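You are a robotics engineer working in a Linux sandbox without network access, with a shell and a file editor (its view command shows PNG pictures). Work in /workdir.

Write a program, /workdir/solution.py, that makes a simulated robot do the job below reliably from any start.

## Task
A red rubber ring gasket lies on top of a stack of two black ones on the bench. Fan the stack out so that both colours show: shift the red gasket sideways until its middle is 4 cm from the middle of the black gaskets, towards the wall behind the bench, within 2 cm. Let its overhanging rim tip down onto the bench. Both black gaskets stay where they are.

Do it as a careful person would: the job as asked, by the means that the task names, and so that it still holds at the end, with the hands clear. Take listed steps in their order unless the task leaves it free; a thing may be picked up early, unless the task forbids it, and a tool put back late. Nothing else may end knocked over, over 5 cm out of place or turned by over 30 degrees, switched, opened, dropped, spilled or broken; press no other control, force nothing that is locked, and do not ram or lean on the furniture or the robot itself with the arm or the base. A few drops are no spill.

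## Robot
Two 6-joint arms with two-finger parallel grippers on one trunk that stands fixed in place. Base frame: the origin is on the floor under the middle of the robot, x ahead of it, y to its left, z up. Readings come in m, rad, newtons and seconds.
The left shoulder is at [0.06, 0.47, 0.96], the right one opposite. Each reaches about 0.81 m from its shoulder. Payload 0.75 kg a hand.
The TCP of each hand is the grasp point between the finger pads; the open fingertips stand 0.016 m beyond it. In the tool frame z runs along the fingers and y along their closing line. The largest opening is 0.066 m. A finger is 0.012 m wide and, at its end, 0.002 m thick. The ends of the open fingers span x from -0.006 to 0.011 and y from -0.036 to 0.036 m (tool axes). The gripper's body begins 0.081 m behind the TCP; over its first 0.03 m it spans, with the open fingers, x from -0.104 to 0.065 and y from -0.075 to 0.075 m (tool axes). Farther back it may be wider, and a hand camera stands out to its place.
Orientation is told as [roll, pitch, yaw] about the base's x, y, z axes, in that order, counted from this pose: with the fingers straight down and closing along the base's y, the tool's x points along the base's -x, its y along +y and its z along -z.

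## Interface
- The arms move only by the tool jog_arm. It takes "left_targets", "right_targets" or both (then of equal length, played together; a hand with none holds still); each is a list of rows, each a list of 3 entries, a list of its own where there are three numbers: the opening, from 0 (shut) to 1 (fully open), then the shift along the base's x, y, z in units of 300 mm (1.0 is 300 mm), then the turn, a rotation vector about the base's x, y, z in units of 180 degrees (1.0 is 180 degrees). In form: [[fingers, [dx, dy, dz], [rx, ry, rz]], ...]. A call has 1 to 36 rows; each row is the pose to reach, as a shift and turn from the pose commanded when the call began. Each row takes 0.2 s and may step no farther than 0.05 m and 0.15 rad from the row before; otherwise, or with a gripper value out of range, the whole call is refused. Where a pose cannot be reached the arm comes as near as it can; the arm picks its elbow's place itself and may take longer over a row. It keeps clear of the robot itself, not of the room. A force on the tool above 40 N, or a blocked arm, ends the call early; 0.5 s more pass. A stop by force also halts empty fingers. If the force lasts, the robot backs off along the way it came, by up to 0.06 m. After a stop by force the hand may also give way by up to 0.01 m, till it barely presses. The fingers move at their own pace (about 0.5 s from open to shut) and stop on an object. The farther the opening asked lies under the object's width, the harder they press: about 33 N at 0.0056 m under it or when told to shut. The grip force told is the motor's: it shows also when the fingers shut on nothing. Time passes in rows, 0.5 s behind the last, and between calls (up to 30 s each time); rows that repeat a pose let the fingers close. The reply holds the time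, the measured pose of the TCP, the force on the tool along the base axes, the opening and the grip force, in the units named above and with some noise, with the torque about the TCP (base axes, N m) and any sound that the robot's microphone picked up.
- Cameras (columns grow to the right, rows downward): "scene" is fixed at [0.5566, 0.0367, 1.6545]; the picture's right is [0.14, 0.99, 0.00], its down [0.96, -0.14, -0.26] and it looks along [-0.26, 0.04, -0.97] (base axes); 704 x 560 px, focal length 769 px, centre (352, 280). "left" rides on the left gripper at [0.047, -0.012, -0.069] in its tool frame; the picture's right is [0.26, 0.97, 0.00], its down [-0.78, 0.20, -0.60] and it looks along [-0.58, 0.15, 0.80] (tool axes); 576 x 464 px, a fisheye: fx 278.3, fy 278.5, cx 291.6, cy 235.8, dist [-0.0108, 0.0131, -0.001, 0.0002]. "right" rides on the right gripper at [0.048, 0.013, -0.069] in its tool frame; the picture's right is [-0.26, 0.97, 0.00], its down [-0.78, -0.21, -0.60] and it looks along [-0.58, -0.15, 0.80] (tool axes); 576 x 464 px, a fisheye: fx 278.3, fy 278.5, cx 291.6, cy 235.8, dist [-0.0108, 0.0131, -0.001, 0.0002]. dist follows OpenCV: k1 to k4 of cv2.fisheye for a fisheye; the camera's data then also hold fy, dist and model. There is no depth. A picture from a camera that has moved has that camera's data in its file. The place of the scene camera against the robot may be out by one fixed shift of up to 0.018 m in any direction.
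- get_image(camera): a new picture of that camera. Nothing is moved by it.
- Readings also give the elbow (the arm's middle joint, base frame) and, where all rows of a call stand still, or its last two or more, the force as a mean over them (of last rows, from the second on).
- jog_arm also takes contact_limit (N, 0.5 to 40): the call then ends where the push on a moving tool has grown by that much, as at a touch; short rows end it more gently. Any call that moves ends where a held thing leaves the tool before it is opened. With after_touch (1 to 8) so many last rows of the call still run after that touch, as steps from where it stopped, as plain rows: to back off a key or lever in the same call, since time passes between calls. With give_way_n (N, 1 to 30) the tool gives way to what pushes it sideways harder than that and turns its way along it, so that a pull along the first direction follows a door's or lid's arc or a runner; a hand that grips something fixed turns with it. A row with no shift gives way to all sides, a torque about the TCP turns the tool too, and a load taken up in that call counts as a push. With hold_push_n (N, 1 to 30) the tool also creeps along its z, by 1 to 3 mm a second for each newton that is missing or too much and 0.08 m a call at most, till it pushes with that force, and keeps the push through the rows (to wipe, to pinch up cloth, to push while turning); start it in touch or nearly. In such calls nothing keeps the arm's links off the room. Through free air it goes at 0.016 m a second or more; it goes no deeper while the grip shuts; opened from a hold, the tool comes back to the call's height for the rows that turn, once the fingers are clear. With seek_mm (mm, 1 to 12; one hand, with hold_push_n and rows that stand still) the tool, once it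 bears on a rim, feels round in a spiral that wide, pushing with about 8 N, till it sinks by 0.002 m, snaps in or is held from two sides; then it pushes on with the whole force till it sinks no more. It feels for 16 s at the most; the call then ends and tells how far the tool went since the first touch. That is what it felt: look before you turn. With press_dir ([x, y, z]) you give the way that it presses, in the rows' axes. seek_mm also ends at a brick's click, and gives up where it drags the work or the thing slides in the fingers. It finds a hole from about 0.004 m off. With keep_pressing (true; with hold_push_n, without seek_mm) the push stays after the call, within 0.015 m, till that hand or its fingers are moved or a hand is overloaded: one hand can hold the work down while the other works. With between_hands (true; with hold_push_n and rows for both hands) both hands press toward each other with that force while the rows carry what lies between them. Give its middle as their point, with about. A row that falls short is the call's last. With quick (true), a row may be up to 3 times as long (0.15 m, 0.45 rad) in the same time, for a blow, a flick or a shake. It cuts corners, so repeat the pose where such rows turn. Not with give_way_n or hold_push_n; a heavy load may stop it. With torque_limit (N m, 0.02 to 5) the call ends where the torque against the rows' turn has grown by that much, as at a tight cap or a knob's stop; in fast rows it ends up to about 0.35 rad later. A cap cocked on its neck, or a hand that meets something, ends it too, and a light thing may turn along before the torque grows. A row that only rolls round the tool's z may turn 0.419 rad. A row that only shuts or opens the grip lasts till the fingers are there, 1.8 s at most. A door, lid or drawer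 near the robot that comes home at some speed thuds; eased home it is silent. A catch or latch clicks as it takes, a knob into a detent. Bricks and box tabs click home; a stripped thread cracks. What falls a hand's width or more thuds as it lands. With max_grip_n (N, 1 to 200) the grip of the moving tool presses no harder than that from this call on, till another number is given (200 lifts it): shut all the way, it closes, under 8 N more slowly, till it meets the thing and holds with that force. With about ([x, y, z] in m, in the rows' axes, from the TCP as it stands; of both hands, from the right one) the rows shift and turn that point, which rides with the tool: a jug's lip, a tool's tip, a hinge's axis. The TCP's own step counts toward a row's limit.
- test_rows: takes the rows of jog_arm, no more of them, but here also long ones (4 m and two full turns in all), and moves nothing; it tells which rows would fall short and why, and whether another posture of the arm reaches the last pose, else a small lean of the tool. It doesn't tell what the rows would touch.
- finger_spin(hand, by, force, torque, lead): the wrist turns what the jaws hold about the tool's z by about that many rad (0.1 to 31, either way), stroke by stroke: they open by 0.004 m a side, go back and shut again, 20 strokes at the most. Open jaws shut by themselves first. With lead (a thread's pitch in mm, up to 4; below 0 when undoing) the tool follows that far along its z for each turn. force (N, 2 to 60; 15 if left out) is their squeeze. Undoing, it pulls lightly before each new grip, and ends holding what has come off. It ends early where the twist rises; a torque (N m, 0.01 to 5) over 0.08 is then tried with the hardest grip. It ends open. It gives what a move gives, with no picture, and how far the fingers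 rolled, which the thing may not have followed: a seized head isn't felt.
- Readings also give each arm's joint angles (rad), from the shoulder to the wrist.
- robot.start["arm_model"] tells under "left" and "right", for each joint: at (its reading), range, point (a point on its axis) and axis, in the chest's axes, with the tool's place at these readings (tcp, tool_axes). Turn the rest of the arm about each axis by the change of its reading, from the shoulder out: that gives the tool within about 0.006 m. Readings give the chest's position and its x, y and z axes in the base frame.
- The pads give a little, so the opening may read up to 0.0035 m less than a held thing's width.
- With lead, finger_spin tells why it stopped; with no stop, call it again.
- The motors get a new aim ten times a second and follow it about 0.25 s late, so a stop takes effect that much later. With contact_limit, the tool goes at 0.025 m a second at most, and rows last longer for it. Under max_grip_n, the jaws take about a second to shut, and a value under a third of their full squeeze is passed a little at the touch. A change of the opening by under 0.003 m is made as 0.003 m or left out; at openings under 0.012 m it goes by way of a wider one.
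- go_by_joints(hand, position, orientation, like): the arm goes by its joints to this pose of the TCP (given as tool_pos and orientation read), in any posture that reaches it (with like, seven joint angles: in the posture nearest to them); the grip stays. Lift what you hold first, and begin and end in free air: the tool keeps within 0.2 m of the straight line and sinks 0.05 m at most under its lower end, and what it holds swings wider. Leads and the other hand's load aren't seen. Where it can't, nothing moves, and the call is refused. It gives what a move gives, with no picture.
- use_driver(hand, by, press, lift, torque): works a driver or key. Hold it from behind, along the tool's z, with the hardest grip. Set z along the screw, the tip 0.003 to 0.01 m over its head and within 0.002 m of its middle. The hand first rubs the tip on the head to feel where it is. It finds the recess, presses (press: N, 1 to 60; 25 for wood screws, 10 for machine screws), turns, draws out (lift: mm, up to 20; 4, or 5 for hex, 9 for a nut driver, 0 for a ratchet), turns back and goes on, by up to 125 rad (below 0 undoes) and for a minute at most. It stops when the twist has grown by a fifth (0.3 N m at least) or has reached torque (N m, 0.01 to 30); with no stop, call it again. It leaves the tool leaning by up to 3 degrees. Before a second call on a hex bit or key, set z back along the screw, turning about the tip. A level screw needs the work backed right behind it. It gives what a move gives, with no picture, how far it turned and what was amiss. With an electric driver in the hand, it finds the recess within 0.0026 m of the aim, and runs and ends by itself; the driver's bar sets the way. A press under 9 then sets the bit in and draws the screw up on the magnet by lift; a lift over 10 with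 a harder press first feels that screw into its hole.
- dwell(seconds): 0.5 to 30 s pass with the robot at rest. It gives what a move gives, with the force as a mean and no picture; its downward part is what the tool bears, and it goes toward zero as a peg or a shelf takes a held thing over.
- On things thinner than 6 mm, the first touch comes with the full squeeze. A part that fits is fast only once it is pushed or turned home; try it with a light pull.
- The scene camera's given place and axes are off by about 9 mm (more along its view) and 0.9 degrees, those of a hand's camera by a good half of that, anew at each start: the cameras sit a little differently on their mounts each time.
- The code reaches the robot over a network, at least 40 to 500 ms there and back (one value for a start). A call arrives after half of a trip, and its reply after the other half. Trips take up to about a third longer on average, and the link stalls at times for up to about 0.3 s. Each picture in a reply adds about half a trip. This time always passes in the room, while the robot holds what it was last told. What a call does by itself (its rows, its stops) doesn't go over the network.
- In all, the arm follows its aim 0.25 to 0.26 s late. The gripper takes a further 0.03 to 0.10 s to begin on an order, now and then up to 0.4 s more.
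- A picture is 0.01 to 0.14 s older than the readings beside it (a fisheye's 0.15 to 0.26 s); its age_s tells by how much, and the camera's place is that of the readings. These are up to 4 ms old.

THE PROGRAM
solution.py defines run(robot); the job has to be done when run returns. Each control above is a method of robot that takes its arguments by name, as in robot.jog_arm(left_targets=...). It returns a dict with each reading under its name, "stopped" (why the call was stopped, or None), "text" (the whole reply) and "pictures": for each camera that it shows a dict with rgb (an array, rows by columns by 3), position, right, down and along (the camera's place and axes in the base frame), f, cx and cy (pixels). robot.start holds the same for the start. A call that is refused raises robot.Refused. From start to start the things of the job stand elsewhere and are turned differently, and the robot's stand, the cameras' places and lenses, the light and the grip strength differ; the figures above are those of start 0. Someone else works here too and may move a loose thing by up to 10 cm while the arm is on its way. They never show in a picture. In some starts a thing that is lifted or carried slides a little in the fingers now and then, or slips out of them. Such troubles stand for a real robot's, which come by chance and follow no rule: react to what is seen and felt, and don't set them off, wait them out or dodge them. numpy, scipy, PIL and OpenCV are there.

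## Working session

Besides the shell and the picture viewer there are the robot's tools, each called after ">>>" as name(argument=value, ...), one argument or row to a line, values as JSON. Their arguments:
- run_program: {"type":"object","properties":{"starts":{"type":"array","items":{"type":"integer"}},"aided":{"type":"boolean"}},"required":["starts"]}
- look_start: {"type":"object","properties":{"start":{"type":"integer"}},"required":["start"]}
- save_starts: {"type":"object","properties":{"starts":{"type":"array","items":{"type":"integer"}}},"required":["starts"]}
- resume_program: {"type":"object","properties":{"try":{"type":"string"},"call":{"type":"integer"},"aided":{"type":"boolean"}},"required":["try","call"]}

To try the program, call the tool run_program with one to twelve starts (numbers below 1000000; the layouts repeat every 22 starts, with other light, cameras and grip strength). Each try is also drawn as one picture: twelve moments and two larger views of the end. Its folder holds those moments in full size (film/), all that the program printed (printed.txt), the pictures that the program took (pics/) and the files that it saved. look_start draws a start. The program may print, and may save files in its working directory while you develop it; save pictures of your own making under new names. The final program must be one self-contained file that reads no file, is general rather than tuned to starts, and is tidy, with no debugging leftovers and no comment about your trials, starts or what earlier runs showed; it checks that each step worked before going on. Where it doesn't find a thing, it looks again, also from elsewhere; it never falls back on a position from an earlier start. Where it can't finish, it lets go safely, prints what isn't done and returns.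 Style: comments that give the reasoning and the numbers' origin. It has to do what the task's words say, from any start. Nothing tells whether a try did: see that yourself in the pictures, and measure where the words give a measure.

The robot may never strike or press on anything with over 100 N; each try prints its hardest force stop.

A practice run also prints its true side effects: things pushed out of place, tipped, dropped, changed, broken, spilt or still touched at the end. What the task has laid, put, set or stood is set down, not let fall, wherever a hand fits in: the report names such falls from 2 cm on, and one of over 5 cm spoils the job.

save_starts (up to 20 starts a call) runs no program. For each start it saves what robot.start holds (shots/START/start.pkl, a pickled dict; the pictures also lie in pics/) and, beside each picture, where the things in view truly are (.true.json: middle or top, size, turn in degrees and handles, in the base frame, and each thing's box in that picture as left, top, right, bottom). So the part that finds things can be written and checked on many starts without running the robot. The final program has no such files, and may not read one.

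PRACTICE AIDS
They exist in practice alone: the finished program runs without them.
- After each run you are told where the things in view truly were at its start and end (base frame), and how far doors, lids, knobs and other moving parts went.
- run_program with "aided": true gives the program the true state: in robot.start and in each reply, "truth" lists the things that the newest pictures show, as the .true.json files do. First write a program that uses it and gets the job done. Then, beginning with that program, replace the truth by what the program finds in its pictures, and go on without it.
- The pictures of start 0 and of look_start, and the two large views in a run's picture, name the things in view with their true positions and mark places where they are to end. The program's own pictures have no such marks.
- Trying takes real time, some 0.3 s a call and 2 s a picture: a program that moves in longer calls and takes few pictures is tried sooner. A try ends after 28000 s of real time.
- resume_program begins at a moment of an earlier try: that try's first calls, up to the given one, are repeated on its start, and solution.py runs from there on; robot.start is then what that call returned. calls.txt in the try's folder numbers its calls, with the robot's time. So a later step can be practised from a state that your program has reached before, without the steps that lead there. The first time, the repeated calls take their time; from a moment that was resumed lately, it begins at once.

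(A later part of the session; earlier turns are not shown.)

View /workdir/runs/015_start20/film.png

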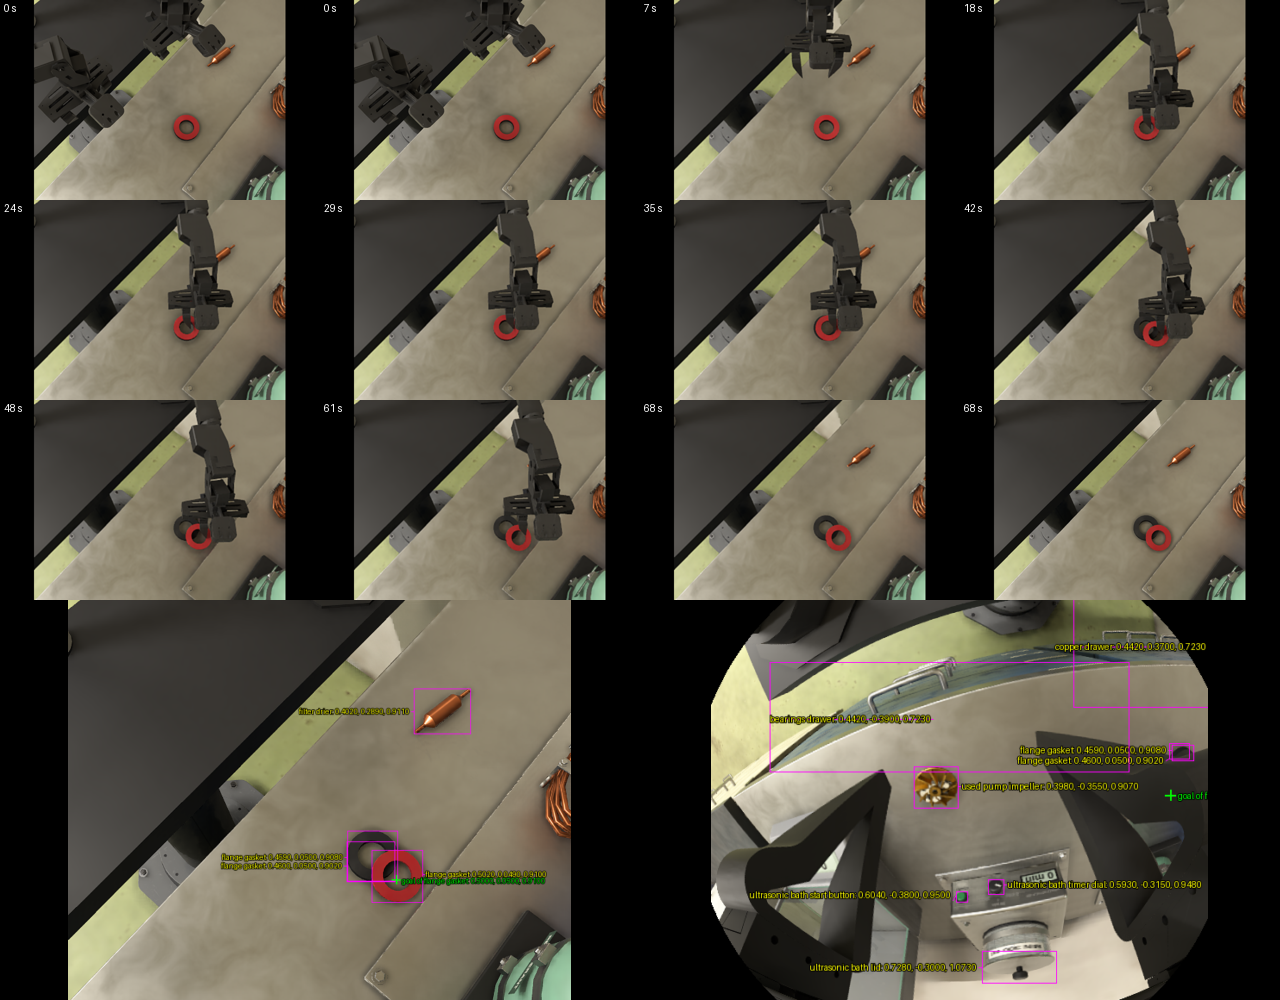

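View /workdir/runs/015_start21/film.png

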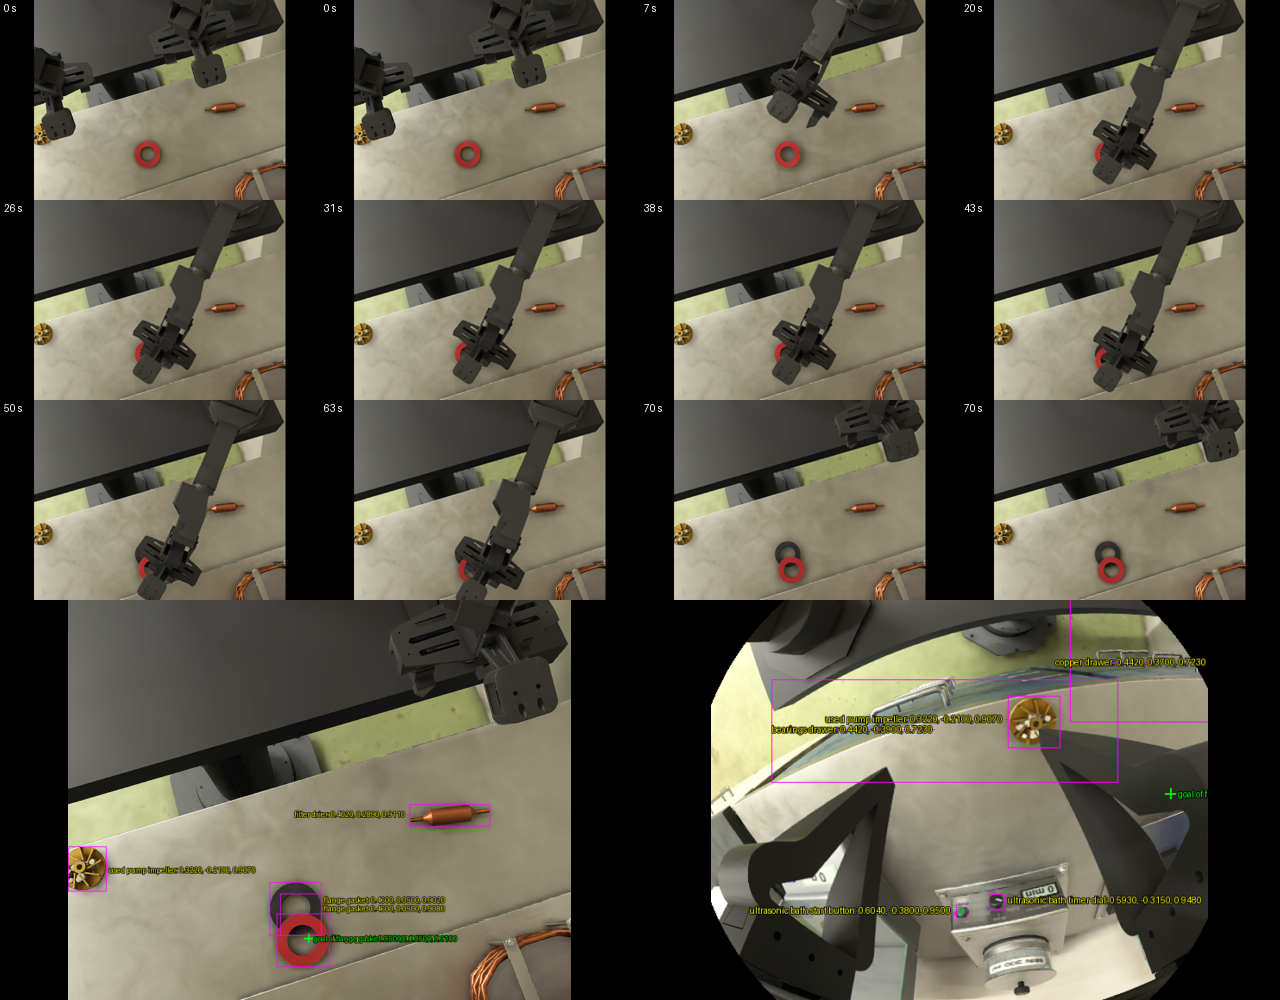

